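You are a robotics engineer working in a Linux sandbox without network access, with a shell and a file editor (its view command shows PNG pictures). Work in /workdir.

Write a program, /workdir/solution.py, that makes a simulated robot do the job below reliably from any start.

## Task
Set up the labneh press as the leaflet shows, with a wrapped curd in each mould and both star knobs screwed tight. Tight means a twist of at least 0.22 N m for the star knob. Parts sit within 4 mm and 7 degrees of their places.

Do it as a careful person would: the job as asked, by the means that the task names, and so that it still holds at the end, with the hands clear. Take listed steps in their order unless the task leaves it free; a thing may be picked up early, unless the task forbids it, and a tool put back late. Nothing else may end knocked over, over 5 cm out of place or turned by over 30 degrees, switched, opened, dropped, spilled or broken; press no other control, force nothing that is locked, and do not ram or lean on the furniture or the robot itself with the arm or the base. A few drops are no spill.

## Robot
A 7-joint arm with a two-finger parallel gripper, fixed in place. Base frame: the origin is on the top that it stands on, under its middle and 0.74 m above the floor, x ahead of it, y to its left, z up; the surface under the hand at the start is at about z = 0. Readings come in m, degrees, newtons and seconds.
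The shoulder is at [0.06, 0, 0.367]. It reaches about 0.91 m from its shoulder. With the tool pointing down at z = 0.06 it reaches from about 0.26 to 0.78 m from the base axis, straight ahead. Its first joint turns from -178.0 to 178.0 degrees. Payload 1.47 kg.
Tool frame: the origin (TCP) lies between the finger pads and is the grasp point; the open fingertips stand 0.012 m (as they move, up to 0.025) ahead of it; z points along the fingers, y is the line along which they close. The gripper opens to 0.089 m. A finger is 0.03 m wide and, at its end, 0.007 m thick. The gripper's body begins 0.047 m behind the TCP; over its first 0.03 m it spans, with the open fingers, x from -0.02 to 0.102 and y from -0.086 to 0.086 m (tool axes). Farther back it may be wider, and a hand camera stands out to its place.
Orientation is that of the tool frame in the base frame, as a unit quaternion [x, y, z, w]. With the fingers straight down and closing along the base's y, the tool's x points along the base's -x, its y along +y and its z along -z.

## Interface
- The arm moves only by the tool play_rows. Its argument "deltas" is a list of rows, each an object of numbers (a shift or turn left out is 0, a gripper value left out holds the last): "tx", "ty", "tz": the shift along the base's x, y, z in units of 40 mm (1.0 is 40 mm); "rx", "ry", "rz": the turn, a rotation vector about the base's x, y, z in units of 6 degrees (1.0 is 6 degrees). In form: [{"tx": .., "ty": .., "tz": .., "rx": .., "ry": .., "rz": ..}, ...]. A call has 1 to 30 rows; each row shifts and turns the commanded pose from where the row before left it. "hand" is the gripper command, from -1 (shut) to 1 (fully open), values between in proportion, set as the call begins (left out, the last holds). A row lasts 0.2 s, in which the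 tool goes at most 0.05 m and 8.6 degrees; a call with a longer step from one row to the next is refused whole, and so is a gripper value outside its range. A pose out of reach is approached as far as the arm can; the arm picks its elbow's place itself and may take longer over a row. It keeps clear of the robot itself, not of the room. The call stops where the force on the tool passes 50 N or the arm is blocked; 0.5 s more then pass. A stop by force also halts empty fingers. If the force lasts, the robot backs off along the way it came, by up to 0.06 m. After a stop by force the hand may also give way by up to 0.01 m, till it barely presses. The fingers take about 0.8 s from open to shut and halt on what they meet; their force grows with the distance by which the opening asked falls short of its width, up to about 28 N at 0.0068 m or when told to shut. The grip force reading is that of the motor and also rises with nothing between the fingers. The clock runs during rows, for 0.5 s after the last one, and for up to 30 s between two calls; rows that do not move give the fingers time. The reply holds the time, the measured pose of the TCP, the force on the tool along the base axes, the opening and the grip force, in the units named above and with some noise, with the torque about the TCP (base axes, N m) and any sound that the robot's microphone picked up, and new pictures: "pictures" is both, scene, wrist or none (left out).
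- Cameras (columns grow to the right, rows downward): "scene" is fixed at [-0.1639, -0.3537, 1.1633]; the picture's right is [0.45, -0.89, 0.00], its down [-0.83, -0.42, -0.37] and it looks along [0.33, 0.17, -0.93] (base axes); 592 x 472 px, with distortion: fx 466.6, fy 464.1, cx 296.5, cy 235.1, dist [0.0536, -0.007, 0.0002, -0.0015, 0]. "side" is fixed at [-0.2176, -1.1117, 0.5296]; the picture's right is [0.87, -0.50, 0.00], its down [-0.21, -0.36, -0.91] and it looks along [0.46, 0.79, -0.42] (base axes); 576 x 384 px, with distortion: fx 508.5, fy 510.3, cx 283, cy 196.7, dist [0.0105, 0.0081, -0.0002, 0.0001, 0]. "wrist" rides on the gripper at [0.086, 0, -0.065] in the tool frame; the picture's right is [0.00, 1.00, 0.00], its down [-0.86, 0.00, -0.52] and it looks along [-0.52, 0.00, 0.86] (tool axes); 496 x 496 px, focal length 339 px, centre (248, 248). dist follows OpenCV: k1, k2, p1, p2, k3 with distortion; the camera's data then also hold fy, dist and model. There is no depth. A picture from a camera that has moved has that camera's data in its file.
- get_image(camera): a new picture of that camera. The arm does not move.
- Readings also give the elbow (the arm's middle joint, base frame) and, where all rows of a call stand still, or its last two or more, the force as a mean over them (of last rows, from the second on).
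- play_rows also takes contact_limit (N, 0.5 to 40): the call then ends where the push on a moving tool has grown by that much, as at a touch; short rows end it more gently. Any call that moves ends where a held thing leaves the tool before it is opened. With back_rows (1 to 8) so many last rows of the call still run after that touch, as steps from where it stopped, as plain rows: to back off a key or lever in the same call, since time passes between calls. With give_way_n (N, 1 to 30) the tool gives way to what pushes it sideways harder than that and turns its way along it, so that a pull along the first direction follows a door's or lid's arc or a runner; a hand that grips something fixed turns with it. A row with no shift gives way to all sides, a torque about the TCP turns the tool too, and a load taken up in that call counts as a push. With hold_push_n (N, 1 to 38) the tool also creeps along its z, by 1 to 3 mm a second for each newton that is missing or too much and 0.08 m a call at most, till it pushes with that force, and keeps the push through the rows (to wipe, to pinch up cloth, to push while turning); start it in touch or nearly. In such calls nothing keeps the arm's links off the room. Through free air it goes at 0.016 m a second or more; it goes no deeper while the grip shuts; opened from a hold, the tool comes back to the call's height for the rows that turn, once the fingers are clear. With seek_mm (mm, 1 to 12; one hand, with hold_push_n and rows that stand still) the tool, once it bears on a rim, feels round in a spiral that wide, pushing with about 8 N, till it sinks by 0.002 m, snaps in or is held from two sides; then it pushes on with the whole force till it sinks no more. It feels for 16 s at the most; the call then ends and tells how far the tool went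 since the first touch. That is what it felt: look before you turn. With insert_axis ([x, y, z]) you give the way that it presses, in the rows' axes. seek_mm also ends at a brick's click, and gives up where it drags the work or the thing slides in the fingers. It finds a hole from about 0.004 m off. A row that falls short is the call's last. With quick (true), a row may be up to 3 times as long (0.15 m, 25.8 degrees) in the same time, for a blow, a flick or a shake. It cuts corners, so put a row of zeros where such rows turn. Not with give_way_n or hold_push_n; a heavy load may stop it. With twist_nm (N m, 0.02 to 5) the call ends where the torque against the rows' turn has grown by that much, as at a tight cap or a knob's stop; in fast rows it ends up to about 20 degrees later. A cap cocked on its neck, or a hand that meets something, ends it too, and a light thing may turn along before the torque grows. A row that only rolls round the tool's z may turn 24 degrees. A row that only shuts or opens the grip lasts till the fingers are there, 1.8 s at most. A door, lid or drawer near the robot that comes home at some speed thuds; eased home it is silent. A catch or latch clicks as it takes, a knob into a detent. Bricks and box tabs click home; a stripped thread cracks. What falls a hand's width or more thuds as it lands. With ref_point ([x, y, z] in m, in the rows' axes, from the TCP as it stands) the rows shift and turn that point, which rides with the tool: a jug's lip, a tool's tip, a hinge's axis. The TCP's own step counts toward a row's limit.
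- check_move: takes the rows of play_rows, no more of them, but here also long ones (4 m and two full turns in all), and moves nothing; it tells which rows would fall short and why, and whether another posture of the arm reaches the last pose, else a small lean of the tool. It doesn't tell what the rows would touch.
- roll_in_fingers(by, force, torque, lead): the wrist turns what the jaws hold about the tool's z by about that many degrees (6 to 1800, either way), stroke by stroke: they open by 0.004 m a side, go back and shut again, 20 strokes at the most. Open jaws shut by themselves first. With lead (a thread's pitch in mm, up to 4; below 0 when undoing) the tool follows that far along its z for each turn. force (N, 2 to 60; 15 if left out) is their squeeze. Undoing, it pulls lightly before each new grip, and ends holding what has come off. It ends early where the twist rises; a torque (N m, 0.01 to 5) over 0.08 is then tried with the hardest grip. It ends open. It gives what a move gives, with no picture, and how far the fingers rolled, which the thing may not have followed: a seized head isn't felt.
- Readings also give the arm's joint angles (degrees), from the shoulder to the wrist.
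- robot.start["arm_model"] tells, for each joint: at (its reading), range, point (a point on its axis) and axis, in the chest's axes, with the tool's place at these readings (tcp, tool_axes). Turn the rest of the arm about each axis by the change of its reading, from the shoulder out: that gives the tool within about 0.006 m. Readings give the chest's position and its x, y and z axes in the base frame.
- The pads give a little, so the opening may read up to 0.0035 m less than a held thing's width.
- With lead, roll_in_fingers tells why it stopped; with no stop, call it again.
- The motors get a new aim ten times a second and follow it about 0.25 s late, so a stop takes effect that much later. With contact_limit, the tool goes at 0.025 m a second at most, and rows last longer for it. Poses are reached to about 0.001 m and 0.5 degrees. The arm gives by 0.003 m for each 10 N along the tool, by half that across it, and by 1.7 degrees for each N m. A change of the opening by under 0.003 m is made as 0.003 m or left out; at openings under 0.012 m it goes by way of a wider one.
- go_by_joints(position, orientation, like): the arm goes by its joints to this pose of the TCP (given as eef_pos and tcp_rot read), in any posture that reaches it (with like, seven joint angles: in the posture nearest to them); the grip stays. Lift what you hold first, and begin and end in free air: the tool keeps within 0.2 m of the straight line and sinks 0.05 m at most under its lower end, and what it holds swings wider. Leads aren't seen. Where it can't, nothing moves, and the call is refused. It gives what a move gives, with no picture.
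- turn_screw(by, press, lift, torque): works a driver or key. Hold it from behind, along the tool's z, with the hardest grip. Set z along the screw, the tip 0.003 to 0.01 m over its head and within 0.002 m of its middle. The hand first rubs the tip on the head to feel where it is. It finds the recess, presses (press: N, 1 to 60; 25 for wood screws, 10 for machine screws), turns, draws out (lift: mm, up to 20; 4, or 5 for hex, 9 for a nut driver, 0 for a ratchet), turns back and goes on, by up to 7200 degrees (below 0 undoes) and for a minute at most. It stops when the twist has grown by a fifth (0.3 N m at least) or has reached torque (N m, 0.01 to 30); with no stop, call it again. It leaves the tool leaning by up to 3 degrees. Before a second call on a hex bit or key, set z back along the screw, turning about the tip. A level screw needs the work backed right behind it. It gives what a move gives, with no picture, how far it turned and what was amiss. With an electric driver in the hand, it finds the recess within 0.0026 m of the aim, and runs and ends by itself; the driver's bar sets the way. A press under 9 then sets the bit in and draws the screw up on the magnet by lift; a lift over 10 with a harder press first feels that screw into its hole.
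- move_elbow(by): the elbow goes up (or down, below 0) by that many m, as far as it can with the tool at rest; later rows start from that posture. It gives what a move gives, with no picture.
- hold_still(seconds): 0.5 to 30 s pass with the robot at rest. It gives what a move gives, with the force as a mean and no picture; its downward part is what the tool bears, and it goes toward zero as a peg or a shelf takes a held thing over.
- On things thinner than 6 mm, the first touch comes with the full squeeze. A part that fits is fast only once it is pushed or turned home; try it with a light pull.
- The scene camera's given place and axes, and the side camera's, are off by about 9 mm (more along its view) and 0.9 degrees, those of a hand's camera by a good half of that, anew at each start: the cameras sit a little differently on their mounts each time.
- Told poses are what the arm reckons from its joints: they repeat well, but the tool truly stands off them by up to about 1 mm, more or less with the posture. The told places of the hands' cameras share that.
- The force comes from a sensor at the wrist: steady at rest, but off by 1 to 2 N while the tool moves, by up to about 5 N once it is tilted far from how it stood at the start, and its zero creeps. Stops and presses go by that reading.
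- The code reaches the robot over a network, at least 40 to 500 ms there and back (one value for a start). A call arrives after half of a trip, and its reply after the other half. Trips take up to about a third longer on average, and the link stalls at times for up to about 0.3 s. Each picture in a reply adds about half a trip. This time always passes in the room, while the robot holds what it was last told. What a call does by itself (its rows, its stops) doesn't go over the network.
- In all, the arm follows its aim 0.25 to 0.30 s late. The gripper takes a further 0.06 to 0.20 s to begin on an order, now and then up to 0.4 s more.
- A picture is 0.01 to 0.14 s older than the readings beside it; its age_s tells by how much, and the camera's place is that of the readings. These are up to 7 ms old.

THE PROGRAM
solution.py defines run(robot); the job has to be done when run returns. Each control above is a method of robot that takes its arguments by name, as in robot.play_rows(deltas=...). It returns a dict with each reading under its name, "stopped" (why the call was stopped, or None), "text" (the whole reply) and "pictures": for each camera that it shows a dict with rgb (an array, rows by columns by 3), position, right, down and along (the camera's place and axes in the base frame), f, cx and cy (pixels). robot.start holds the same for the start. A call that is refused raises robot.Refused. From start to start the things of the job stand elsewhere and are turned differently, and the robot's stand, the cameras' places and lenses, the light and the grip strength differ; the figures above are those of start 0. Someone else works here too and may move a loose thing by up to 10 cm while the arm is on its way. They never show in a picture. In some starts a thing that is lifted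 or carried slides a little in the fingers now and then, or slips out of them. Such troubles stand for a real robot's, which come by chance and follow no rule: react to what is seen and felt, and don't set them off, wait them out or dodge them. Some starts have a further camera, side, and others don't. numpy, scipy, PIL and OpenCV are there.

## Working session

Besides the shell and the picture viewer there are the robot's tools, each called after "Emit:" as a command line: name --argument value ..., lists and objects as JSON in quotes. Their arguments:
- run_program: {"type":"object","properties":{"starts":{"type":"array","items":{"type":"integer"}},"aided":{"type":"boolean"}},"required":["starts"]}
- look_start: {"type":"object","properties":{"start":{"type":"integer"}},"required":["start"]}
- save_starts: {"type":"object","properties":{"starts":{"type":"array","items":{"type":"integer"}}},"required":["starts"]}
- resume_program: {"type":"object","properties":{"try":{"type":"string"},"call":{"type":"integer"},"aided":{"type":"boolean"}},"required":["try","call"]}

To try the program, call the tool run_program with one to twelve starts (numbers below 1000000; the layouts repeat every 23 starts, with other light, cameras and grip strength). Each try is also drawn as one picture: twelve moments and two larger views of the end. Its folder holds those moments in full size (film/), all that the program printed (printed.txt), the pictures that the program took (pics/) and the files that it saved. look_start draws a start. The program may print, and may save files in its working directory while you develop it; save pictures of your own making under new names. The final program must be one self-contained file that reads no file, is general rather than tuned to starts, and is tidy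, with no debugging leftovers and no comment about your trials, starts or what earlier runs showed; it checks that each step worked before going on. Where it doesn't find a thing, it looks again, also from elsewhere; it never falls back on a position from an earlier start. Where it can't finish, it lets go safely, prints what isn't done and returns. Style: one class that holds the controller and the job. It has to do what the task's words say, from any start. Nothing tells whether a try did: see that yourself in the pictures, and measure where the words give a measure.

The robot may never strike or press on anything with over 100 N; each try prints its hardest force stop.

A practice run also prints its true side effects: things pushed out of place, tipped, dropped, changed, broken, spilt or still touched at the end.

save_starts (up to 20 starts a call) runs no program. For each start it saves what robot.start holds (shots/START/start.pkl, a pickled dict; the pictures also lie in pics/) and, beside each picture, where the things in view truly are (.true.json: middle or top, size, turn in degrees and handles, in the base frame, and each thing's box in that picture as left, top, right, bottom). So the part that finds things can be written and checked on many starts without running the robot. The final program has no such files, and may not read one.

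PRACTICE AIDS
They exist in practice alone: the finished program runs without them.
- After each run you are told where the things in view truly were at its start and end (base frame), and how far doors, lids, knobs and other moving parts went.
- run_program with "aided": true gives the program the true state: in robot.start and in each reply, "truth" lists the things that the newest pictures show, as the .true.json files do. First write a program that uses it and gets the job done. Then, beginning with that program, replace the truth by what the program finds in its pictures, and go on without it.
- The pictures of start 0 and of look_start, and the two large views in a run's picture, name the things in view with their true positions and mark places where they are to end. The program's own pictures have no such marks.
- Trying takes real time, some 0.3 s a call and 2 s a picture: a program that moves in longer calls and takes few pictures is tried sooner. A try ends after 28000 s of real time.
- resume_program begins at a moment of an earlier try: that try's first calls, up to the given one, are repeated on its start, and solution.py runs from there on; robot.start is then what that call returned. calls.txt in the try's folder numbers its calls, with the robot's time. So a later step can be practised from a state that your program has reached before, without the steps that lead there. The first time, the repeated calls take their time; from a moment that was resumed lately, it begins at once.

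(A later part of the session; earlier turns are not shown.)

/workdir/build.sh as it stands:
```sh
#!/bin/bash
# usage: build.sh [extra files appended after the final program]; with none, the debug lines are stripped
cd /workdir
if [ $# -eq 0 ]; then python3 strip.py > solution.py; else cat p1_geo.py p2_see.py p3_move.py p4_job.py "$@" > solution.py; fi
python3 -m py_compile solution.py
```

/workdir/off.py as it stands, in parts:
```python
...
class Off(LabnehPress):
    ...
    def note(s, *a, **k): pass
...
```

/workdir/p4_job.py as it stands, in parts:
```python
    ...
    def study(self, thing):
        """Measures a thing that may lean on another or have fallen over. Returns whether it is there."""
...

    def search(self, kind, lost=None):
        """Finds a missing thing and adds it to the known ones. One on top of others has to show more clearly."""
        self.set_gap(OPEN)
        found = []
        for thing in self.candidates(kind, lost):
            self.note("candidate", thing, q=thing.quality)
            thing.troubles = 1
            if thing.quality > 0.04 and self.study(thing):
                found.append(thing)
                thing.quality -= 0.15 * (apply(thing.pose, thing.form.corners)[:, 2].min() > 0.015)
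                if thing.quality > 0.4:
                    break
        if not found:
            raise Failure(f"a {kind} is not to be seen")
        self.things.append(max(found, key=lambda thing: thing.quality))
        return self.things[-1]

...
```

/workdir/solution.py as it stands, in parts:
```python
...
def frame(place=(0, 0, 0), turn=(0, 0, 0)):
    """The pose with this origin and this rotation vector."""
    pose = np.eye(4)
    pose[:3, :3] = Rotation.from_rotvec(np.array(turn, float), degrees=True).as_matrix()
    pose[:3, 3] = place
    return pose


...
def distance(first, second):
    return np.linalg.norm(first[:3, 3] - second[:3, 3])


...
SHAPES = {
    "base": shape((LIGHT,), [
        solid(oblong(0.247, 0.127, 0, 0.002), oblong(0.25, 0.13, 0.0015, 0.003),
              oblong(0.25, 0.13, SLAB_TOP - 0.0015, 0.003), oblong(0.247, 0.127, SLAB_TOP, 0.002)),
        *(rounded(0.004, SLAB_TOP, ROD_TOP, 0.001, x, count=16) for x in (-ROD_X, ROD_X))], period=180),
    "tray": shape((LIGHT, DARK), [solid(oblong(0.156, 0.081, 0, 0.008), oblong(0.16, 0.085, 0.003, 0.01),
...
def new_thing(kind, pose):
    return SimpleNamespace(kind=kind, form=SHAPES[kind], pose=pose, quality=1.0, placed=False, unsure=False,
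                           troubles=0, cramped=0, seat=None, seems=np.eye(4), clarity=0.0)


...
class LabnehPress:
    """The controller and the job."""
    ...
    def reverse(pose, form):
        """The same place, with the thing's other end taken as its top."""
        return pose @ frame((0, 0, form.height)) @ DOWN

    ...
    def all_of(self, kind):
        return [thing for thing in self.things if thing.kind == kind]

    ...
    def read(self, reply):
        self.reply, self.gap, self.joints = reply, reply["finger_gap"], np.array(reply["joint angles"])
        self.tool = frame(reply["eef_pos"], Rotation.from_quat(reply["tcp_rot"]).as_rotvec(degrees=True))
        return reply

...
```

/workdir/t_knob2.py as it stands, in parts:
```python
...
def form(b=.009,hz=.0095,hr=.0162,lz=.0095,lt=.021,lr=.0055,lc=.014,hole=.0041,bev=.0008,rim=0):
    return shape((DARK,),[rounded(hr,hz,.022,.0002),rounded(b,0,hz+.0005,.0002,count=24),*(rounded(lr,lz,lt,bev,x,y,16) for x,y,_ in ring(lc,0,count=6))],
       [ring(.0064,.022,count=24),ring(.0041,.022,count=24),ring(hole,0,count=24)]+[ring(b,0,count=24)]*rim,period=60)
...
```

```bash
cd /workdir && grep -n "def overlaps" -A12 p*.py; grep -n "def neighbours" -A12 p*.py; grep -n "def distance" -A5 p*.py; grep -n "def measure_askew" -A32 p2_see.py; sed -n 410,452p runs/040_start233/calls.txt | cut -c1-170
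```

```text
p2_see.py:399:    def overlaps(first, second, margin=0.0):
p2_see.py-400-        """Whether either thing's middle lies over the other, or with a margin, whether they come that near."""
p2_see.py-401-        def depth(over, under):
p2_see.py-402-            footprint = cv2.convexHull(apply(under.pose, under.form.corners)[:, :2].astype(np.float32))
p2_see.py-403-            inside = cv2.pointPolygonTest(footprint, tuple(map(float, over.pose[:2, 3])), True)
p2_see.py-404-            return inside + (margin and margin + min(over.form.radius, 0.03))
p2_see.py-405-        return max(depth(first, second), depth(second, first)) > 0
p2_see.py-406-
p2_see.py-407-    def taken(self, thing):
p2_see.py-408-        """Whether a thing would stand where a known one does; all but dark things may lie on the slate."""
p2_see.py-409-        pairs = [sorted((thing, other), key=lambda one: one.kind == "slate") for other in self.things]
p2_see.py-410-        return any(self.overlaps(upper, lower) for upper, lower in pairs
p2_see.py-411-                   if lower.kind != "slate" or DARK in upper.form.colours)
p2_see.py:267:    def neighbours(self, thing, pose):
p2_see.py-268-        """The things that may hide part of this one at this pose."""
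p2_see.py-269-        if self.held:
p2_see.py-270-            self.held.pose = self.tool @ self.held.in_hand
p2_see.py-271-        return [other for other in self.things if other is not thing and other.kind not in ("leaflet", "slate")
p2_see.py-272-                and distance(other.pose, pose) < 0.08 + other.form.radius + thing.form.radius]
p2_see.py-273-
p2_see.py-274-    def measure(self, thing, views, slack=0.008):
p2_see.py-275-        """Measures a thing that is near its believed pose. Returns the pose and a quality from 0 to 1."""
p2_see.py-276-        form, pose, others = thing.form, thing.pose, self.neighbours(thing, thing.pose)
p2_see.py-277-        views = [view for view in views if self.outline(thing, pose, view, others)[2] > 0.12]
p2_see.py-278-        if not views:
p2_see.py-279-            return pose, 0.0
p1_geo.py:39:def distance(first, second):
p1_geo.py-40-    return np.linalg.norm(first[:3, 3] - second[:3, 3])
p1_geo.py-41-
p1_geo.py-42-
p1_geo.py-43-def yaw_of(pose):
p1_geo.py-44-    return np.degrees(np.arctan2(pose[1, 0] - pose[0, 1], pose[0, 0] + pose[1, 1]))
335:    def measure_askew(self, thing, views):
336-        """Measures a thing that may lie higher or lower than believed, in any attitude."""
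337-        form, middle = thing.form, frame((0, 0, thing.form.height / 2))
338-        swept = self.tumble(thing, (thing.pose @ middle)[:3, 3], views, np.linspace(-0.012, 0.012, 9), 15,
339-                            self.neighbours(thing, thing.pose))
340-        pose, quality = self.best_fit(thing, swept, views, 16)
341-        if form.reversible and tilt_of(pose) > 90:
342-            pose = self.reverse(pose, form)
343-        props = [other.kind for other in self.things if other is not thing and self.overlaps(thing, other, 0.003)]
344-        hinge = np.cross(pose[:3, 2], (0, 0, np.sign(pose[2, 2])))
345-        askew = min(tilt_of(pose), 180 - tilt_of(pose))
346-        if askew < (2 if form.long else 3.5 if props else 15):
347-            turn = askew * hinge / (np.linalg.norm(hinge) + 1e-12)
348-            pose = self.nudged(pose, (pose @ middle)[:3, 3], np.eye(3), np.r_[0, 0, 0, turn])
349-        low = apply(pose, form.corners)[:, 2].min()
350-        above = low - SHAPES["slate"].height * ("slate" in props and low > 0.004)
351-        return shifted(pose, (0, 0, -above * (above < (0.004 if props else 0.02)))), quality
352-
353-    @staticmethod
354-    def reverse(pose, form):
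355-        """The same place, with the thing's other end taken as its top."""
356-        return pose @ frame((0, 0, form.height)) @ DOWN
357-
358-    def open_end(self, mould, pose, view):
359-        """A mould's pose, reversed if it lies on its side and a near view lacks the rim of its open end."""
360-        other = self.reverse(pose, mould.form)
361-        rimmed, plain = (self.fit(mould, one, [view], (0.002, 0.002, 0.002, 3, 3, 3))[1] for one in (pose, other))
362-        return other if 50 < tilt_of(pose) < 130 and rimmed < 0.83 * plain else pose
363-
364-    def detect(self, kinds, views, middle=(0.3, 0), span=0.9, slack=0.008):
365-        """Things of these kinds that the views show standing on the table, the surest first."""
366-        found = []
367-        for kind in kinds:
410 879.0 s play_rows
411 879.2 s check_move
412 883.5 s play_rows
413 884.3 s play_rows
414 884.8 s check_move
415 890.2 s play_rows
416 891.1 s play_rows
417 891.4 s check_move
418 895.5 s play_rows
419 896.3 s play_rows
420 896.6 s check_move
421 900.0 s play_rows
422 900.8 s play_rows
423 901.1 s check_move
424 904.5 s play_rows
425 905.4 s play_rows
426 905.7 s check_move
427 909.1 s play_rows
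428 909.9 s play_rows
429 910.2 s check_move
430 913.7 s play_rows
431 914.5 s play_rows
432 914.7 s check_move
433 917.5 s play_rows
434 918.3 s play_rows
435 918.6 s check_move
436 921.9 s play_rows
437 922.7 s play_rows
438 923.0 s check_move
439 926.1 s play_rows
440 926.9 s play_rows
441 927.2 s check_move
442 930.2 s play_rows
443 931.1 s play_rows
444 932.0 s check_move
445 936.0 s play_rows
446 936.8 s play_rows
447 937.2 s check_move
448 937.5 s check_move
449 937.8 s check_move
450 938.1 s check_move
451 941.5 s play_rows
452 942.3 s play_rows
```

```bash
cd /workdir && cp p4_job.py old/p4_job_final2.py && python3 - <<'EOF'
s = open('p4_job.py').read()
old_head = '''    def search(self, kind, lost=None):
'''
new_head = '''    def is_placed_twin(self, thing):
        """Whether a thing that was found is just another of its kind that is already in its place."""
        middle = frame((0, 0, thing.form.height / 2))
        return any(distance(thing.pose @ middle, other.pose @ middle) < 0.008
                   for other in self.all_of(thing.kind) if other.placed)

    def search(self, kind, lost=None):
'''
old_if = "            if thing.quality > 0.04 and self.study(thing):\n"
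new_if = "            if thing.quality > 0.04 and self.study(thing) and not self.is_placed_twin(thing):\n"
assert s.count(old_head) == 1 and s.count(old_if) == 1
open('p4_job.py', 'w').write(s.replace(old_head, new_head).replace(old_if, new_if))
EOF
./build.sh && diff old/final2.py solution.py; cp solution.py old/final3.py
python3 - <<'EOF'
import solution as S, numpy as np
from types import SimpleNamespace
job = S.LabnehPress.__new__(S.LabnehPress)
print({k: round(S.SHAPES[k].height, 4) for k in S.PARTS})
for kind in ("mould", "curd", "plunger", "collar", "knob"):
    seated = S.new_thing(kind, S.frame((0.3, 0.1, 0.04))); seated.placed = True
    job.things = [seated]
    same = S.new_thing(kind, S.frame((0.301, 0.101, 0.042), (0, 0, 70)))
    flipped = S.new_thing(kind, S.LabnehPress.reverse(same.pose, same.form))
    on_top = S.new_thing(kind, S.frame((0.3, 0.1, 0.04 + seated.form.height)))
    beside = S.new_thing(kind, S.frame((0.3 + 2 * S.SEAT_X, 0.1, 0.04)))
    print(kind, [job.is_placed_twin(t) for t in (same, flipped, on_top, beside)])
EOF
ls runs | sed 's/.*start//' | sort -n | uniq | tr '\n' ' '
```

```text
1049a1050,1055
>     def is_placed_twin(self, thing):
>         """Whether a thing that was found is just another of its kind that is already in its place."""
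>         middle = frame((0, 0, thing.form.height / 2))
>         return any(distance(thing.pose @ middle, other.pose @ middle) < 0.008
>                    for other in self.all_of(thing.kind) if other.placed)
> 
1056c1062
<             if thing.quality > 0.04 and self.study(thing):
---
>             if thing.quality > 0.04 and self.study(thing) and not self.is_placed_twin(thing):
{'tray': np.float64(0.02), 'mould': np.float64(0.056), 'curd': np.float64(0.04), 'plunger': np.float64(0.034), 'bar': np.float64(0.018), 'collar': np.float64(0.01), 'knob': np.float64(0.022)}
mould [True, True, False, False]
curd [True, True, False, False]
plunger [True, True, False, False]
collar [True, True, False, False]
knob [True, True, False, False]
0 1 2 3 4 5 6 7 9 11 12 14 19 21 25 30 32 35 38 39 40 43 44 45 46 49 50 51 54 56 57 58 59 60 61 62 63 64 65 66 67 70 77 88 89 93 94 98 99 147 153 155 158 162 163 164 165 166 169 171 173 174 177 178 179 182 183 184 187 188 189 190 191 192 193 195 198 199 200 201 202 203 204 205 206 207 208 209 210 211 212 213 214 215 216 217 218 219 220 221 222 227 230 231 232 233 234 235 236 237 238 239 240 241 242 243 244 245 246 247 248 249 250 251 252 263 
```

Emit:
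run_program --starts '[233,300,301,302,303,304]'

```text
start 233: the program ran to its end; ended at 2322 s after 1060 calls; force stops 0; side effects: none; picture: runs/041_start233/film.png
truly, at the start (base frame, m): press base middle [0.231, 0.098, 0.072], turned -68.0 degrees; whey tray middle [0.509, 0.025, 0.01], turned -56.0 degrees; press bar middle [0.618, 0.433, 0.009], turned 38.0 degrees; cheese mould middle [0.756, 0.311, 0.028], turned -26.0 degrees; wrapped curd middle [0.419, -0.282, 0.02], turned -102.0 degrees; wooden plunger middle [0.584, 0.216, 0.017], turned -45.0 degrees; thrust collar middle [0.412, -0.18, 0.005], turned -128.0 degrees; cheese mould middle [0.477, 0.23, 0.028], turned 115.0 degrees; wrapped curd middle [0.242, -0.236, 0.025], turned 47.0 degrees; wooden plunger middle [0.702, 0.179, 0.017], turned -56.0 degrees; thrust collar middle [0.357, -0.249, 0.005], turned -72.0 degrees; star knob middle [0.45, -0.104, 0.011], turned 26.0 degrees; star knob middle [0.007, -0.194, 0.011], turned -91.0 degrees; slate board middle [0.213, -0.178, 0.004], turned -126.0 degrees
truly, at the end (base frame, m): press base middle [0.23, 0.098, 0.072], turned -67.0 degrees; whey tray middle [0.231, 0.098, 0.034], turned 113.0 degrees; press bar middle [0.23, 0.098, 0.115], turned 112.0 degrees; cheese mould middle [0.217, 0.133, 0.056], turned 12.0 degrees; wrapped curd middle [0.218, 0.132, 0.052], turned -5.0 degrees; wooden plunger middle [0.246, 0.062, 0.089], turned -36.0 degrees; thrust collar middle [0.192, 0.19, 0.129], turned -46.0 degrees; cheese mould middle [0.246, 0.062, 0.056], turned 63.0 degrees; wrapped curd middle [0.246, 0.06, 0.052], turned 94.0 degrees; wooden plunger middle [0.217, 0.133, 0.089], turned -39.0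 degrees; thrust collar middle [0.268, 0.005, 0.129], turned -20.0 degrees; star knob middle [0.191, 0.19, 0.145], turned -52.0 degrees; star knob middle [0.268, 0.006, 0.145], turned 124.0 degrees; slate board middle [0.213, -0.178, 0.004], turned -126.0 degrees

start 300: the program ran to its end; ended at 2139 s after 813 calls; force stops 0; side effects: none; picture: runs/041_start300/film.png
truly, at the start (base frame, m): press base middle [0.187, -0.199, 0.072], turned -96.0 degrees; whey tray middle [0.214, 0.09, 0.01], turned -93.0 degrees; press bar middle [0.302, 0.269, 0.009], turned -91.0 degrees; cheese mould middle [0.201, 0.423, 0.028], turned -165.0 degrees; wrapped curd middle [0.336, -0.022, 0.02], turned -67.0 degrees; wooden plunger middle [0.309, 0.079, 0.017], turned -163.0 degrees; thrust collar middle [0.3, -0.178, 0.005], turned 166.0 degrees; cheese mould middle [0.401, 0.145, 0.028], turned -26.0 degrees; wrapped curd middle [0.333, -0.44, 0.026], turned -129.0 degrees; wooden plunger middle [0.454, -0.004, 0.017], turned -169.0 degrees; thrust collar middle [0.389, -0.132, 0.005], turned -56.0 degrees; star knob middle [0.22, -0.552, 0.011], turned 32.0 degrees; star knob middle [0.091, -0.461, 0.011], turned -10.0 degrees; slate board middle [0.36, -0.354, 0.004], turned -84.0 degrees
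truly, at the end (base frame, m): press base middle [0.187, -0.199, 0.072], turned -97.0 degrees; whey tray middle [0.187, -0.2, 0.034], turned 83.0 degrees; press bar middle [0.187, -0.2, 0.115], turned 83.0 degrees; cheese mould middle [0.192, -0.162, 0.056], turned 69.0 degrees; wrapped curd middle [0.193, -0.161, 0.052], turned -118.0 degrees; wooden plunger middle [0.183, -0.238, 0.089], turned 116.0 degrees; thrust collar middle [0.175, -0.299, 0.129], turned 114.0 degrees; cheese mould middle [0.182, -0.238, 0.056], turned -89.0 degrees; wrapped curd middle [0.18, -0.239, 0.052], turned -130.0 degrees; wooden plunger middle [0.193, -0.163, 0.089], turned 140.0 degrees; star knob middle [0.198, -0.1, 0.145], turned 123.0 degrees; star knob middle [0.175, -0.298, 0.145], turned -156.0 degrees; slate board middle [0.36, -0.354, 0.004], turned -84.0 degrees

start 301: the program ran to its end; ended at 1642 s after 720 calls; force stops 0; side effects: none; picture: runs/041_start301/film.png
truly, at the start (base frame, m): press base middle [0.126, -0.252, 0.072], turned -43.0 degrees; whey tray middle [0.444, -0.229, 0.01], turned 172.0 degrees; press bar middle [0.35, 0.325, 0.009], turned 64.0 degrees; cheese mould middle [0.157, 0.265, 0.028], turned -116.0 degrees; wrapped curd middle [0.289, -0.533, 0.02], turned -95.0 degrees; wooden plunger middle [0.317, -0.013, 0.017], turned 165.0 degrees; thrust collar middle [0.182, -0.456, 0.005], turned -60.0 degrees; cheese mould middle [0.411, -0.081, 0.028], turned -36.0 degrees; wrapped curd middle [0.433, -0.514, 0.02], turned -179.0 degrees; wooden plunger middle [0.401, 0.102, 0.017], turned -55.0 degrees; thrust collar middle [0.425, -0.401, 0.005], turned -83.0 degrees; star knob middle [0.435, -0.62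, 0.011], turned -114.0 degrees; star knob middle [0.256, -0.455, 0.011], turned -152.0 degrees; slate board middle [0.35, -0.415, 0.004], turned -90.0 degrees
truly, at the end (base frame, m): press base middle [0.126, -0.252, 0.072], turned -43.0 degrees; whey tray middle [0.126, -0.252, 0.034], turned 137.0 degrees; press bar middle [0.127, -0.253, 0.115], turned -44.0 degrees; cheese mould middle [0.098, -0.225, 0.056], turned 96.0 degrees; wrapped curd middle [0.1, -0.225, 0.052], turned -107.0 degrees; wooden plunger middle [0.154, -0.278, 0.089], turned 92.0 degrees; thrust collar middle [0.199, -0.321, 0.129], turned -55.0 degrees; cheese mould middle [0.154, -0.278, 0.056], turned -109.0 degrees; wrapped curd middle [0.154, -0.278, 0.052], turned 167.0 degrees; wooden plunger middle [0.098, -0.226, 0.089], turned 172.0 degrees; thrust collar middle [0.053, -0.183, 0.129], turned -171.0 degrees; star knob middle [0.199, -0.32, 0.145], turned 77.0 degrees; star knob middle [0.053, -0.184, 0.145], turned -53.0 degrees; slate board middle [0.35, -0.415, 0.004], turned -90.0 degrees

start 302: the program ran to its end; ended at 2254 s after 1024 calls; force stops 0; side effects: none; picture: runs/041_start302/film.png
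truly, at the start (base frame, m): press base middle [0.231, 0.098, 0.072], turned -68.0 degrees; whey tray middle [0.509, 0.025, 0.01], turned -56.0 degrees; press bar middle [0.618, 0.433, 0.009], turned 38.0 degrees; cheese mould middle [0.756, 0.311, 0.028], turned -26.0 degrees; wrapped curd middle [0.419, -0.282, 0.02], turned -102.0 degrees; wooden plunger middle [0.584, 0.216, 0.017], turned -45.0 degrees; thrust collar middle [0.412, -0.18, 0.005], turned -128.0 degrees; cheese mould middle [0.477, 0.23, 0.028], turned 115.0 degrees; wrapped curd middle [0.242, -0.236, 0.025], turned 47.0 degrees; wooden plunger middle [0.702, 0.179, 0.017], turned -56.0 degrees; thrust collar middle [0.357, -0.249, 0.005], turned -72.0 degrees; star knob middle [0.45, -0.104, 0.011], turned 26.0 degrees; star knob middle [0.007, -0.194, 0.011], turned -91.0 degrees
truly, at the end (base frame, m): press base middle [0.23, 0.098, 0.072], turned -68.0 degrees; whey tray middle [0.23, 0.097, 0.034], turned 112.0 degrees; press bar middle [0.23, 0.097, 0.115], turned 112.0 degrees; cheese mould middle [0.215, 0.132, 0.056], turned 11.0 degrees; wrapped curd middle [0.215, 0.132, 0.052], turned -4.0 degrees; wooden plunger middle [0.216, 0.133, 0.089], turned -22.0 degrees; thrust collar middle [0.192, 0.19, 0.129], turned -91.0 degrees; cheese mould middle [0.245, 0.062, 0.056], turned 62.0 degrees; wrapped curd middle [0.246, 0.063, 0.052], turned 153.0 degrees; wooden plunger middle [0.246, 0.062, 0.089], turned -55.0 degrees; thrust collar middle [0.268, 0.005, 0.129], turned -22.0 degrees; star knob middle [0.268, 0.005, 0.145], turned 147.0 degrees; star knob middle [0.192, 0.19, 0.145], turned -48.0 degrees; slate board middle [0.213, -0.178, 0.004], turned -126.0 degrees

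start 303: the program ran to its end; ended at 1433 s after 635 calls; force stops 0; side effects: none; picture: runs/041_start303/film.png
truly, at the start (base frame, m): press base middle [0.134, -0.311, 0.072], turned 159.0 degrees; whey tray middle [0.517, -0.147, 0.01], turned 13.0 degrees; press bar middle [0.3, 0.186, 0.009], turned -89.0 degrees; cheese mould middle [0.163, 0.351, 0.028], turned -13.0 degrees; wrapped curd middle [0.367, -0.207, 0.02], turned 91.0 degrees; wooden plunger middle [0.204, -0.145, 0.017], turned 103.0 degrees; thrust collar middle [0.311, -0.549, 0.005], turned 150.0 degrees; cheese mould middle [0.214, 0.085, 0.028], turned -18.0 degrees; wrapped curd middle [0.343, -0.475, 0.028], turned -121.0 degrees; wooden plunger middle [0.322, -0.013, 0.017], turned 96.0 degrees; thrust collar middle [0.54, -0.415, 0.005], turned 148.0 degrees; star knob middle [0.448, -0.329, 0.011], turned -25.0 degrees; star knob middle [0.214, -0.632, 0.011], turned 18.0 degrees; slate board middle [0.356, -0.408, 0.004], turned -83.0 degrees
truly, at the end (base frame, m): press base middle [0.134, -0.31, 0.072], turned 159.0 degrees; whey tray middle [0.135, -0.31, 0.034], turned -21.0 degrees; press bar middle [0.134, -0.311, 0.116], turned 159.0 degrees; cheese mould middle [0.1, -0.297, 0.056], turned -151.0 degrees; wrapped curd middle [0.1, -0.297, 0.052], turned 41.0 degrees; wooden plunger middle [0.1, -0.298, 0.089], turned 66.0 degrees; thrust collar middle [0.227, -0.346, 0.13], turned 121.0 degrees; cheese mould middle [0.17, -0.325, 0.056], turned -100.0 degrees; wrapped curd middle [0.171, -0.325, 0.052], turned -126.0 degrees; wooden plunger middle [0.171, -0.326, 0.089], turned 31.0 degrees; thrust collar middle [0.041, -0.274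, 0.129], turned 98.0 degrees; star knob middle [0.228, -0.346, 0.146], turned 158.0 degrees; star knob middle [0.041, -0.274, 0.145], turned 12.0 degrees; slate board middle [0.356, -0.408, 0.004], turned -83.0 degrees

start 304: the program ran to its end; ended at 1301 s after 564 calls; force stops 0; side effects: none; picture: runs/041_start304/film.png
truly, at the start (base frame, m): press base middle [0.066, -0.285, 0.072], turned 172.0 degrees; whey tray middle [0.336, -0.103, 0.01], turned 156.0 degrees; press bar middle [0.253, 0.12, 0.009], turned -92.0 degrees; cheese mould middle [0.183, 0.339, 0.028], turned -79.0 degrees; wrapped curd middle [0.154, -0.62, 0.02], turned -92.0 degrees; wooden plunger middle [0.467, -0.34, 0.017], turned 43.0 degrees; thrust collar middle [0.248, -0.616, 0.005], turned -88.0 degrees; cheese mould middle [0.179, 0.055, 0.028], turned 113.0 degrees; wrapped curd middle [0.423, -0.478, 0.02], turned 131.0 degrees; wooden plunger middle [0.35, 0.153, 0.017], turned 0.0 degrees; thrust collar middle [0.135, -0.427, 0.005], turned 34.0 degrees; star knob middle [0.293, -0.316, 0.011], turned -131.0 degrees; star knob middle [0.038, -0.521, 0.011], turned 136.0 degrees; slate board middle [0.3, -0.465, 0.004], turned -90.0 degrees
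truly, at the end (base frame, m): press base middle [0.066, -0.284, 0.072], turned 172.0 degrees; whey tray middle [0.065, -0.284, 0.034], turned 172.0 degrees; press bar middle [0.065, -0.284, 0.116], turned 172.0 degrees; cheese mould middle [0.103, -0.29, 0.056], turned 152.0 degrees; wrapped curd middle [0.026, -0.28, 0.052], turned -113.0 degrees; wooden plunger middle [0.103, -0.291, 0.089], turned 5.0 degrees; thrust collar middle [0.164, -0.298, 0.13], turned -80.0 degrees; cheese mould middle [0.028, -0.279, 0.056], turned 60.0 degrees; wrapped curd middle [0.103, -0.29, 0.052], turned 123.0 degrees; wooden plunger middle [0.028, -0.279, 0.089], turned -128.0 degrees; thrust collar middle [-0.033, -0.27, 0.129], turned -5.0 degrees; star knob middle [-0.033, -0.269, 0.145], turned 173.0 degrees; star knob middle [0.165, -0.298, 0.146], turned -35.0 degrees
```

Emit:
run_program --starts '[305,306,307,308,309,310]'

```text
start 305: the program ran to its end; ended at 1314 s after 617 calls; force stops 0; side effects: none; picture: runs/042_start305/film.png
truly, at the start (base frame, m): press base middle [0.451, 0.022, 0.072], turned -8.0 degrees; whey tray middle [0.189, 0.273, 0.01], turned -82.0 degrees; press bar middle [0.289, 0.346, 0.009], turned -90.0 degrees; cheese mould middle [0.373, 0.516, 0.028], turned 100.0 degrees; wrapped curd middle [0.187, -0.235, 0.02], turned 13.0 degrees; wooden plunger middle [0.332, 0.166, 0.017], turned 156.0 degrees; thrust collar middle [0.514, -0.243, 0.005], turned -169.0 degrees; cheese mould middle [0.366, 0.325, 0.028], turned 75.0 degrees; wrapped curd middle [0.495, -0.159, 0.02], turned -171.0 degrees; wooden plunger middle [0.223, 0.481, 0.017], turned 55.0 degrees; thrust collar middle [0.201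, -0.038, 0.005], turned -175.0 degrees; star knob middle [0.199, 0.087, 0.011], turned 85.0 degrees; star knob middle [0.366, -0.406, 0.011], turned 169.0 degrees; press leaflet middle [0.553, 0.374, 0.133], turned -86.0 degrees
truly, at the end (base frame, m): press base middle [0.451, 0.022, 0.072], turned -8.0 degrees; whey tray middle [0.452, 0.022, 0.034], turned 172.0 degrees; press bar middle [0.451, 0.022, 0.115], turned 173.0 degrees; cheese mould middle [0.489, 0.018, 0.056], turned 76.0 degrees; wrapped curd middle [0.489, 0.02, 0.052], turned 83.0 degrees; wooden plunger middle [0.415, 0.028, 0.089], turned 133.0 degrees; thrust collar middle [0.55, 0.009, 0.129], turned -131.0 degrees; cheese mould middle [0.415, 0.027, 0.056], turned 38.0 degrees; wrapped curd middle [0.416, 0.025, 0.052], turned -148.0 degrees; wooden plunger middle [0.489, 0.019, 0.089], turned -12.0 degrees; thrust collar middle [0.352, 0.035, 0.13], turned -153.0 degrees; star knob middle [0.352, 0.035, 0.146], turned 67.0 degrees; star knob middle [0.55, 0.009, 0.145], turned 174.0 degrees; slate board middle [0.35, -0.215, 0.004], turned -90.0 degrees; press leaflet middle [0.553, 0.374, 0.133], turned -86.0 degrees

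start 306: the program ran to its end; ended at 1551 s after 651 calls; force stops 0; side effects: none; picture: runs/042_start306/film.png
truly, at the start (base frame, m): press base middle [0.554, -0.086, 0.072], turned -42.0 degrees; whey tray middle [0.453, 0.298, 0.01], turned -117.0 degrees; press bar middle [0.764, 0.272, 0.009], turned -127.0 degrees; cheese mould middle [0.754, 0.427, 0.028], turned -66.0 degrees; wrapped curd middle [0.13, -0.245, 0.02], turned 63.0 degrees; wooden plunger middle [0.551, 0.111, 0.017], turned 150.0 degrees; thrust collar middle [0.057, -0.224, 0.005], turned 52.0 degrees; cheese mould middle [0.636, 0.334, 0.028], turned -147.0 degrees; wrapped curd middle [0.313, 0.019, 0.02], turned -72.0 degrees; wooden plunger middle [0.65, -0.007, 0.017], turned 84.0 degrees; thrust collar middle [0.415, -0.329, 0.005], turned 25.0 degrees; star knob middle [0.202, -0.31, 0.011], turned 108.0 degrees; star knob middle [0.339, 0.093, 0.011], turned 142.0 degrees; slate board middle [0.308, -0.187, 0.004], turned -135.0 degrees
truly, at the end (base frame, m): press base middle [0.554, -0.086, 0.072], turned -42.0 degrees; whey tray middle [0.554, -0.086, 0.034], turned 138.0 degrees; press bar middle [0.555, -0.086, 0.115], turned 138.0 degrees; cheese mould middle [0.527, -0.059, 0.056], turned -96.0 degrees; wrapped curd middle [0.583, -0.114, 0.052], turned 125.0 degrees; wooden plunger middle [0.527, -0.06, 0.089], turned 122.0 degrees; thrust collar middle [0.481, -0.018, 0.129], turned 142.0 degrees; cheese mould middle [0.583, -0.112, 0.056], turned -174.0 degrees; wrapped curd middle [0.527, -0.059, 0.052], turned -99.0 degrees; wooden plunger middle [0.584, -0.112, 0.089], turned 24.0 degrees; thrust collar middle [0.628,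 -0.153, 0.129], turned 58.0 degrees; star knob middle [0.48, -0.018, 0.145], turned 10.0 degrees; star knob middle [0.628, -0.153, 0.145], turned -75.0 degrees; slate board middle [0.308, -0.187, 0.004], turned -135.0 degrees

start 307: the program ran to its end; ended at 1419 s after 632 calls; force stops 0; side effects: none; picture: runs/042_start307/film.png
truly, at the start (base frame, m): press base middle [0.171, -0.251, 0.072], turned 2.0 degrees; whey tray middle [0.398, -0.093, 0.01], turned -89.0 degrees; press bar middle [0.313, 0.108, 0.009], turned -88.0 degrees; cheese mould middle [0.224, 0.374, 0.028], turned 134.0 degrees; wrapped curd middle [0.329, -0.578, 0.02], turned -27.0 degrees; wooden plunger middle [0.26, -0.116, 0.017], turned 68.0 degrees; thrust collar middle [0.105, -0.55, 0.005], turned 146.0 degrees; cheese mould middle [0.171, 0.245, 0.028], turned -125.0 degrees; wrapped curd middle [0.35, -0.24, 0.02], turned -8.0 degrees; wooden plunger middle [0.209, 0.082, 0.017], turned -72.0 degrees; thrust collar middle [0.464, -0.449, 0.005], turned -71.0 degrees; star knob middle [0.179, -0.456, 0.011], turned 111.0 degrees; star knob middle [0.266, -0.395, 0.011], turned -11.0 degrees; slate board middle [0.35, -0.415, 0.004], turned -90.0 degrees
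truly, at the end (base frame, m): press base middle [0.171, -0.25, 0.072], turned 2.0 degrees; whey tray middle [0.171, -0.251, 0.034], turned 2.0 degrees; press bar middle [0.171, -0.25, 0.115], turned -179.0 degrees; cheese mould middle [0.133, -0.252, 0.056], turned 32.0 degrees; wrapped curd middle [0.133, -0.251, 0.052], turned -25.0 degrees; wooden plunger middle [0.133, -0.253, 0.089], turned 25.0 degrees; thrust collar middle [0.271, -0.247, 0.129], turned -152.0 degrees; cheese mould middle [0.21, -0.25, 0.056], turned 147.0 degrees; wooden plunger middle [0.209, -0.249, 0.089], turned -139.0 degrees; star knob middle [0.271, -0.247, 0.145], turned -168.0 degrees; star knob middle [0.071, -0.253, 0.146], turned -84.0 degrees; slate board middle [0.35, -0.415, 0.004], turned -90.0 degrees

start 308: the program ran to its end; ended at 1394 s after 602 calls; force stops 0; side effects: none; picture: runs/042_start308/film.png
truly, at the start (base frame, m): press base middle [0.244, 0.15, 0.072], turned -63.0 degrees; whey tray middle [0.483, 0.249, 0.01], turned -103.0 degrees; press bar middle [0.794, 0.345, 0.009], turned -127.0 degrees; cheese mould middle [0.642, 0.365, 0.028], turned -132.0 degrees; wrapped curd middle [0.393, -0.239, 0.02], turned 108.0 degrees; wooden plunger middle [0.831, 0.259, 0.017], turned 74.0 degrees; thrust collar middle [0.256, -0.206, 0.005], turned 63.0 degrees; cheese mould middle [0.612, 0.459, 0.028], turned -125.0 degrees; wrapped curd middle [0.636, -0.026, 0.02], turned 125.0 degrees; wooden plunger middle [0.697, 0.028, 0.017], turned -66.0 degrees; thrust collar middle [0.353, -0.021, 0.005], turned 107.0 degrees; star knob middle [0.517, -0.115, 0.011], turned -149.0 degrees; star knob middle [0.188, -0.079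, 0.011], turned 152.0 degrees; slate board middle [0.378, -0.117, 0.004], turned -135.0 degrees
truly, at the end (base frame, m): press base middle [0.243, 0.149, 0.072], turned -63.0 degrees; whey tray middle [0.243, 0.15, 0.034], turned -63.0 degrees; press bar middle [0.243, 0.15, 0.115], turned 117.0 degrees; cheese mould middle [0.262, 0.116, 0.056], turned -89.0 degrees; wrapped curd middle [0.226, 0.183, 0.052], turned -165.0 degrees; wooden plunger middle [0.226, 0.184, 0.089], turned 100.0 degrees; thrust collar middle [0.198, 0.238, 0.129], turned 165.0 degrees; cheese mould middle [0.226, 0.184, 0.056], turned -97.0 degrees; wrapped curd middle [0.263, 0.115, 0.052], turned -179.0 degrees; wooden plunger middle [0.262, 0.116, 0.089], turned -9.0 degrees; thrust collar middle [0.289, 0.061, 0.129], turned 147.0 degrees; star knob middle [0.289, 0.061, 0.145], turned 0.0 degrees; star knob middle [0.197, 0.238, 0.145], turned 56.0 degrees

start 309: the program ran to its end; ended at 1673 s after 676 calls; force stops 0; side effects: none; picture: runs/042_start309/film.png
truly, at the start (base frame, m): press base middle [0.115, -0.225, 0.072], turned 13.0 degrees; whey tray middle [0.24, -0.013, 0.01], turned -128.0 degrees; press bar middle [0.187, 0.225, 0.009], turned -177.0 degrees; cheese mould middle [0.163, 0.347, 0.028], turned 135.0 degrees; wrapped curd middle [0.491, -0.462, 0.02], turned 168.0 degrees; wooden plunger middle [0.345, 0.132, 0.017], turned -56.0 degrees; thrust collar middle [0.326, -0.427, 0.005], turned -162.0 degrees; cheese mould middle [0.378, 0.453, 0.028], turned 41.0 degrees; wrapped curd middle [0.463, -0.109, 0.02], turned -168.0 degrees; wooden plunger middle [0.4, 0.317, 0.017], turned 62.0 degrees; thrust collar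 middle [0.358, -0.181, 0.005], turned 92.0 degrees; star knob middle [0.142, -0.38, 0.011], turned 83.0 degrees; star knob middle [0.259, -0.468, 0.011], turned -101.0 degrees; slate board middle [0.35, -0.315, 0.004], turned -90.0 degrees
truly, at the end (base frame, m): press base middle [0.115, -0.223, 0.072], turned 14.0 degrees; whey tray middle [0.115, -0.224, 0.034], turned -166.0 degrees; press bar middle [0.114, -0.223, 0.115], turned -166.0 degrees; cheese mould middle [0.077, -0.233, 0.056], turned -59.0 degrees; wrapped curd middle [0.15, -0.217, 0.052], turned 167.0 degrees; wooden plunger middle [0.151, -0.216, 0.089], turned -148.0 degrees; thrust collar middle [0.018, -0.246, 0.13], turned -179.0 degrees; cheese mould middle [0.151, -0.216, 0.056], turned -50.0 degrees; wrapped curd middle [0.075, -0.233, 0.052], turned 104.0 degrees; wooden plunger middle [0.078, -0.233, 0.089], turned -89.0 degrees; thrust collar middle [0.212, -0.2, 0.129], turned 76.0 degrees; star knob middle [0.018, -0.247, 0.146], turned 63.0 degrees; star knob middle [0.212, -0.2, 0.145], turned -9.0 degrees; slate board middle [0.35, -0.315, 0.004], turned -90.0 degrees

start 310: the program ran to its end; ended at 1442 s after 590 calls; force stops 0; side effects: none; picture: runs/042_start310/film.png
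truly, at the start (base frame, m): press base middle [0.365, 0.118, 0.072], turned 82.0 degrees; whey tray middle [0.159, 0.385, 0.01], turned -86.0 degrees; press bar middle [0.25, 0.463, 0.009], turned -87.0 degrees; cheese mould middle [0.189, 0.668, 0.028], turned 68.0 degrees; wrapped curd middle [0.169, 0.056, 0.02], turned 93.0 degrees; wooden plunger middle [0.387, 0.44, 0.017], turned 108.0 degrees; thrust collar middle [0.233, -0.27, 0.005], turned 171.0 degrees; cheese mould middle [0.355, 0.33, 0.028], turned -17.0 degrees; wrapped curd middle [0.162, -0.099, 0.02], turned -9.0 degrees; wooden plunger middle [0.372, 0.614, 0.017], turned 87.0 degrees; star knob middle [0.565, -0.134, 0.011], turned 41.0 degrees; star knob middle [0.4, -0.263, 0.011], turned -41.0 degrees; slate board middle [0.35, -0.115, 0.004], turned -90.0 degrees
truly, at the end (base frame, m): press base middle [0.365, 0.118, 0.072], turned 82.0 degrees; whey tray middle [0.365, 0.118, 0.034], turned -98.0 degrees; press bar middle [0.364, 0.118, 0.115], turned -99.0 degrees; cheese mould middle [0.371, 0.156, 0.056], turned 30.0 degrees; wrapped curd middle [0.361, 0.079, 0.052], turned 116.0 degrees; wooden plunger middle [0.371, 0.155, 0.089], turned 71.0 degrees; thrust collar middle [0.349, 0.019, 0.13], turned -122.0 degrees; cheese mould middle [0.36, 0.08, 0.056], turned -24.0 degrees; wrapped curd middle [0.37, 0.155, 0.052], turned 11.0 degrees; wooden plunger middle [0.359, 0.08, 0.089], turned 49.0 degrees; star knob middle [0.35, 0.019, 0.146], turned 99.0 degrees; star knob middle [0.379, 0.217, 0.145], turned 68.0 degrees; press leaflet middle [0.556, 0.533, 0.133], turned -90.0 degrees; slate board middle [0.35, -0.115, 0.004], turned -90.0 degrees
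```

```bash
cd /workdir && cmp solution.py old/final3.py && echo same; wc -c runs/04[12]_start*/printed.txt; grep -c "log(\|self.note(" solution.py; timeout 40 python3 - <<'EOF'
import glob, cv2, numpy as np
def sheet(runs, out):
    rows = []
    for run in runs:
        fs = sorted(glob.glob(f'runs/{run}/pics/*_wrist.png'), key=lambda f: int(f.split('/')[-1].split('_')[0]))
        tiles = []
        for f in fs:
            n = int(f.split('/')[-1].split('_')[0])
            if n < 68: continue
            t = cv2.resize(cv2.imread(f), (100, 100), interpolation=cv2.INTER_AREA)
            cv2.putText(t, f'{run[-3:]}:{n}', (1, 10), 0, 0.36, (0, 255, 255), 1)
            tiles.append(t)
        tiles += [np.zeros((100, 100, 3), np.uint8)] * (-len(tiles) % 20)
        rows += [np.hstack(tiles[i:i + 20]) for i in range(0, len(tiles), 20)]
    cv2.imwrite(out, np.vstack(rows))
sheet(['041_start300', '042_start307', '042_start310'], '/tmp/a.png')
sheet(['041_start302', '041_start301', '042_start309'], '/tmp/b.png')
sheet(['041_start233', '041_start303', '041_start304'], '/tmp/c.png')
sheet(['042_start305', '042_start306', '042_start308'], '/tmp/d.png')
EOF
```

```text
same
0 runs/041_start233/printed.txt
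0 runs/041_start300/printed.txt
0 runs/041_start301/printed.txt
0 runs/041_start302/printed.txt
0 runs/041_start303/printed.txt
0 runs/041_start304/printed.txt
0 runs/042_start305/printed.txt
0 runs/042_start306/printed.txt
0 runs/042_start307/printed.txt
0 runs/042_start308/printed.txt
0 runs/042_start309/printed.txt
0 runs/042_start310/printed.txt
0 total
1
```

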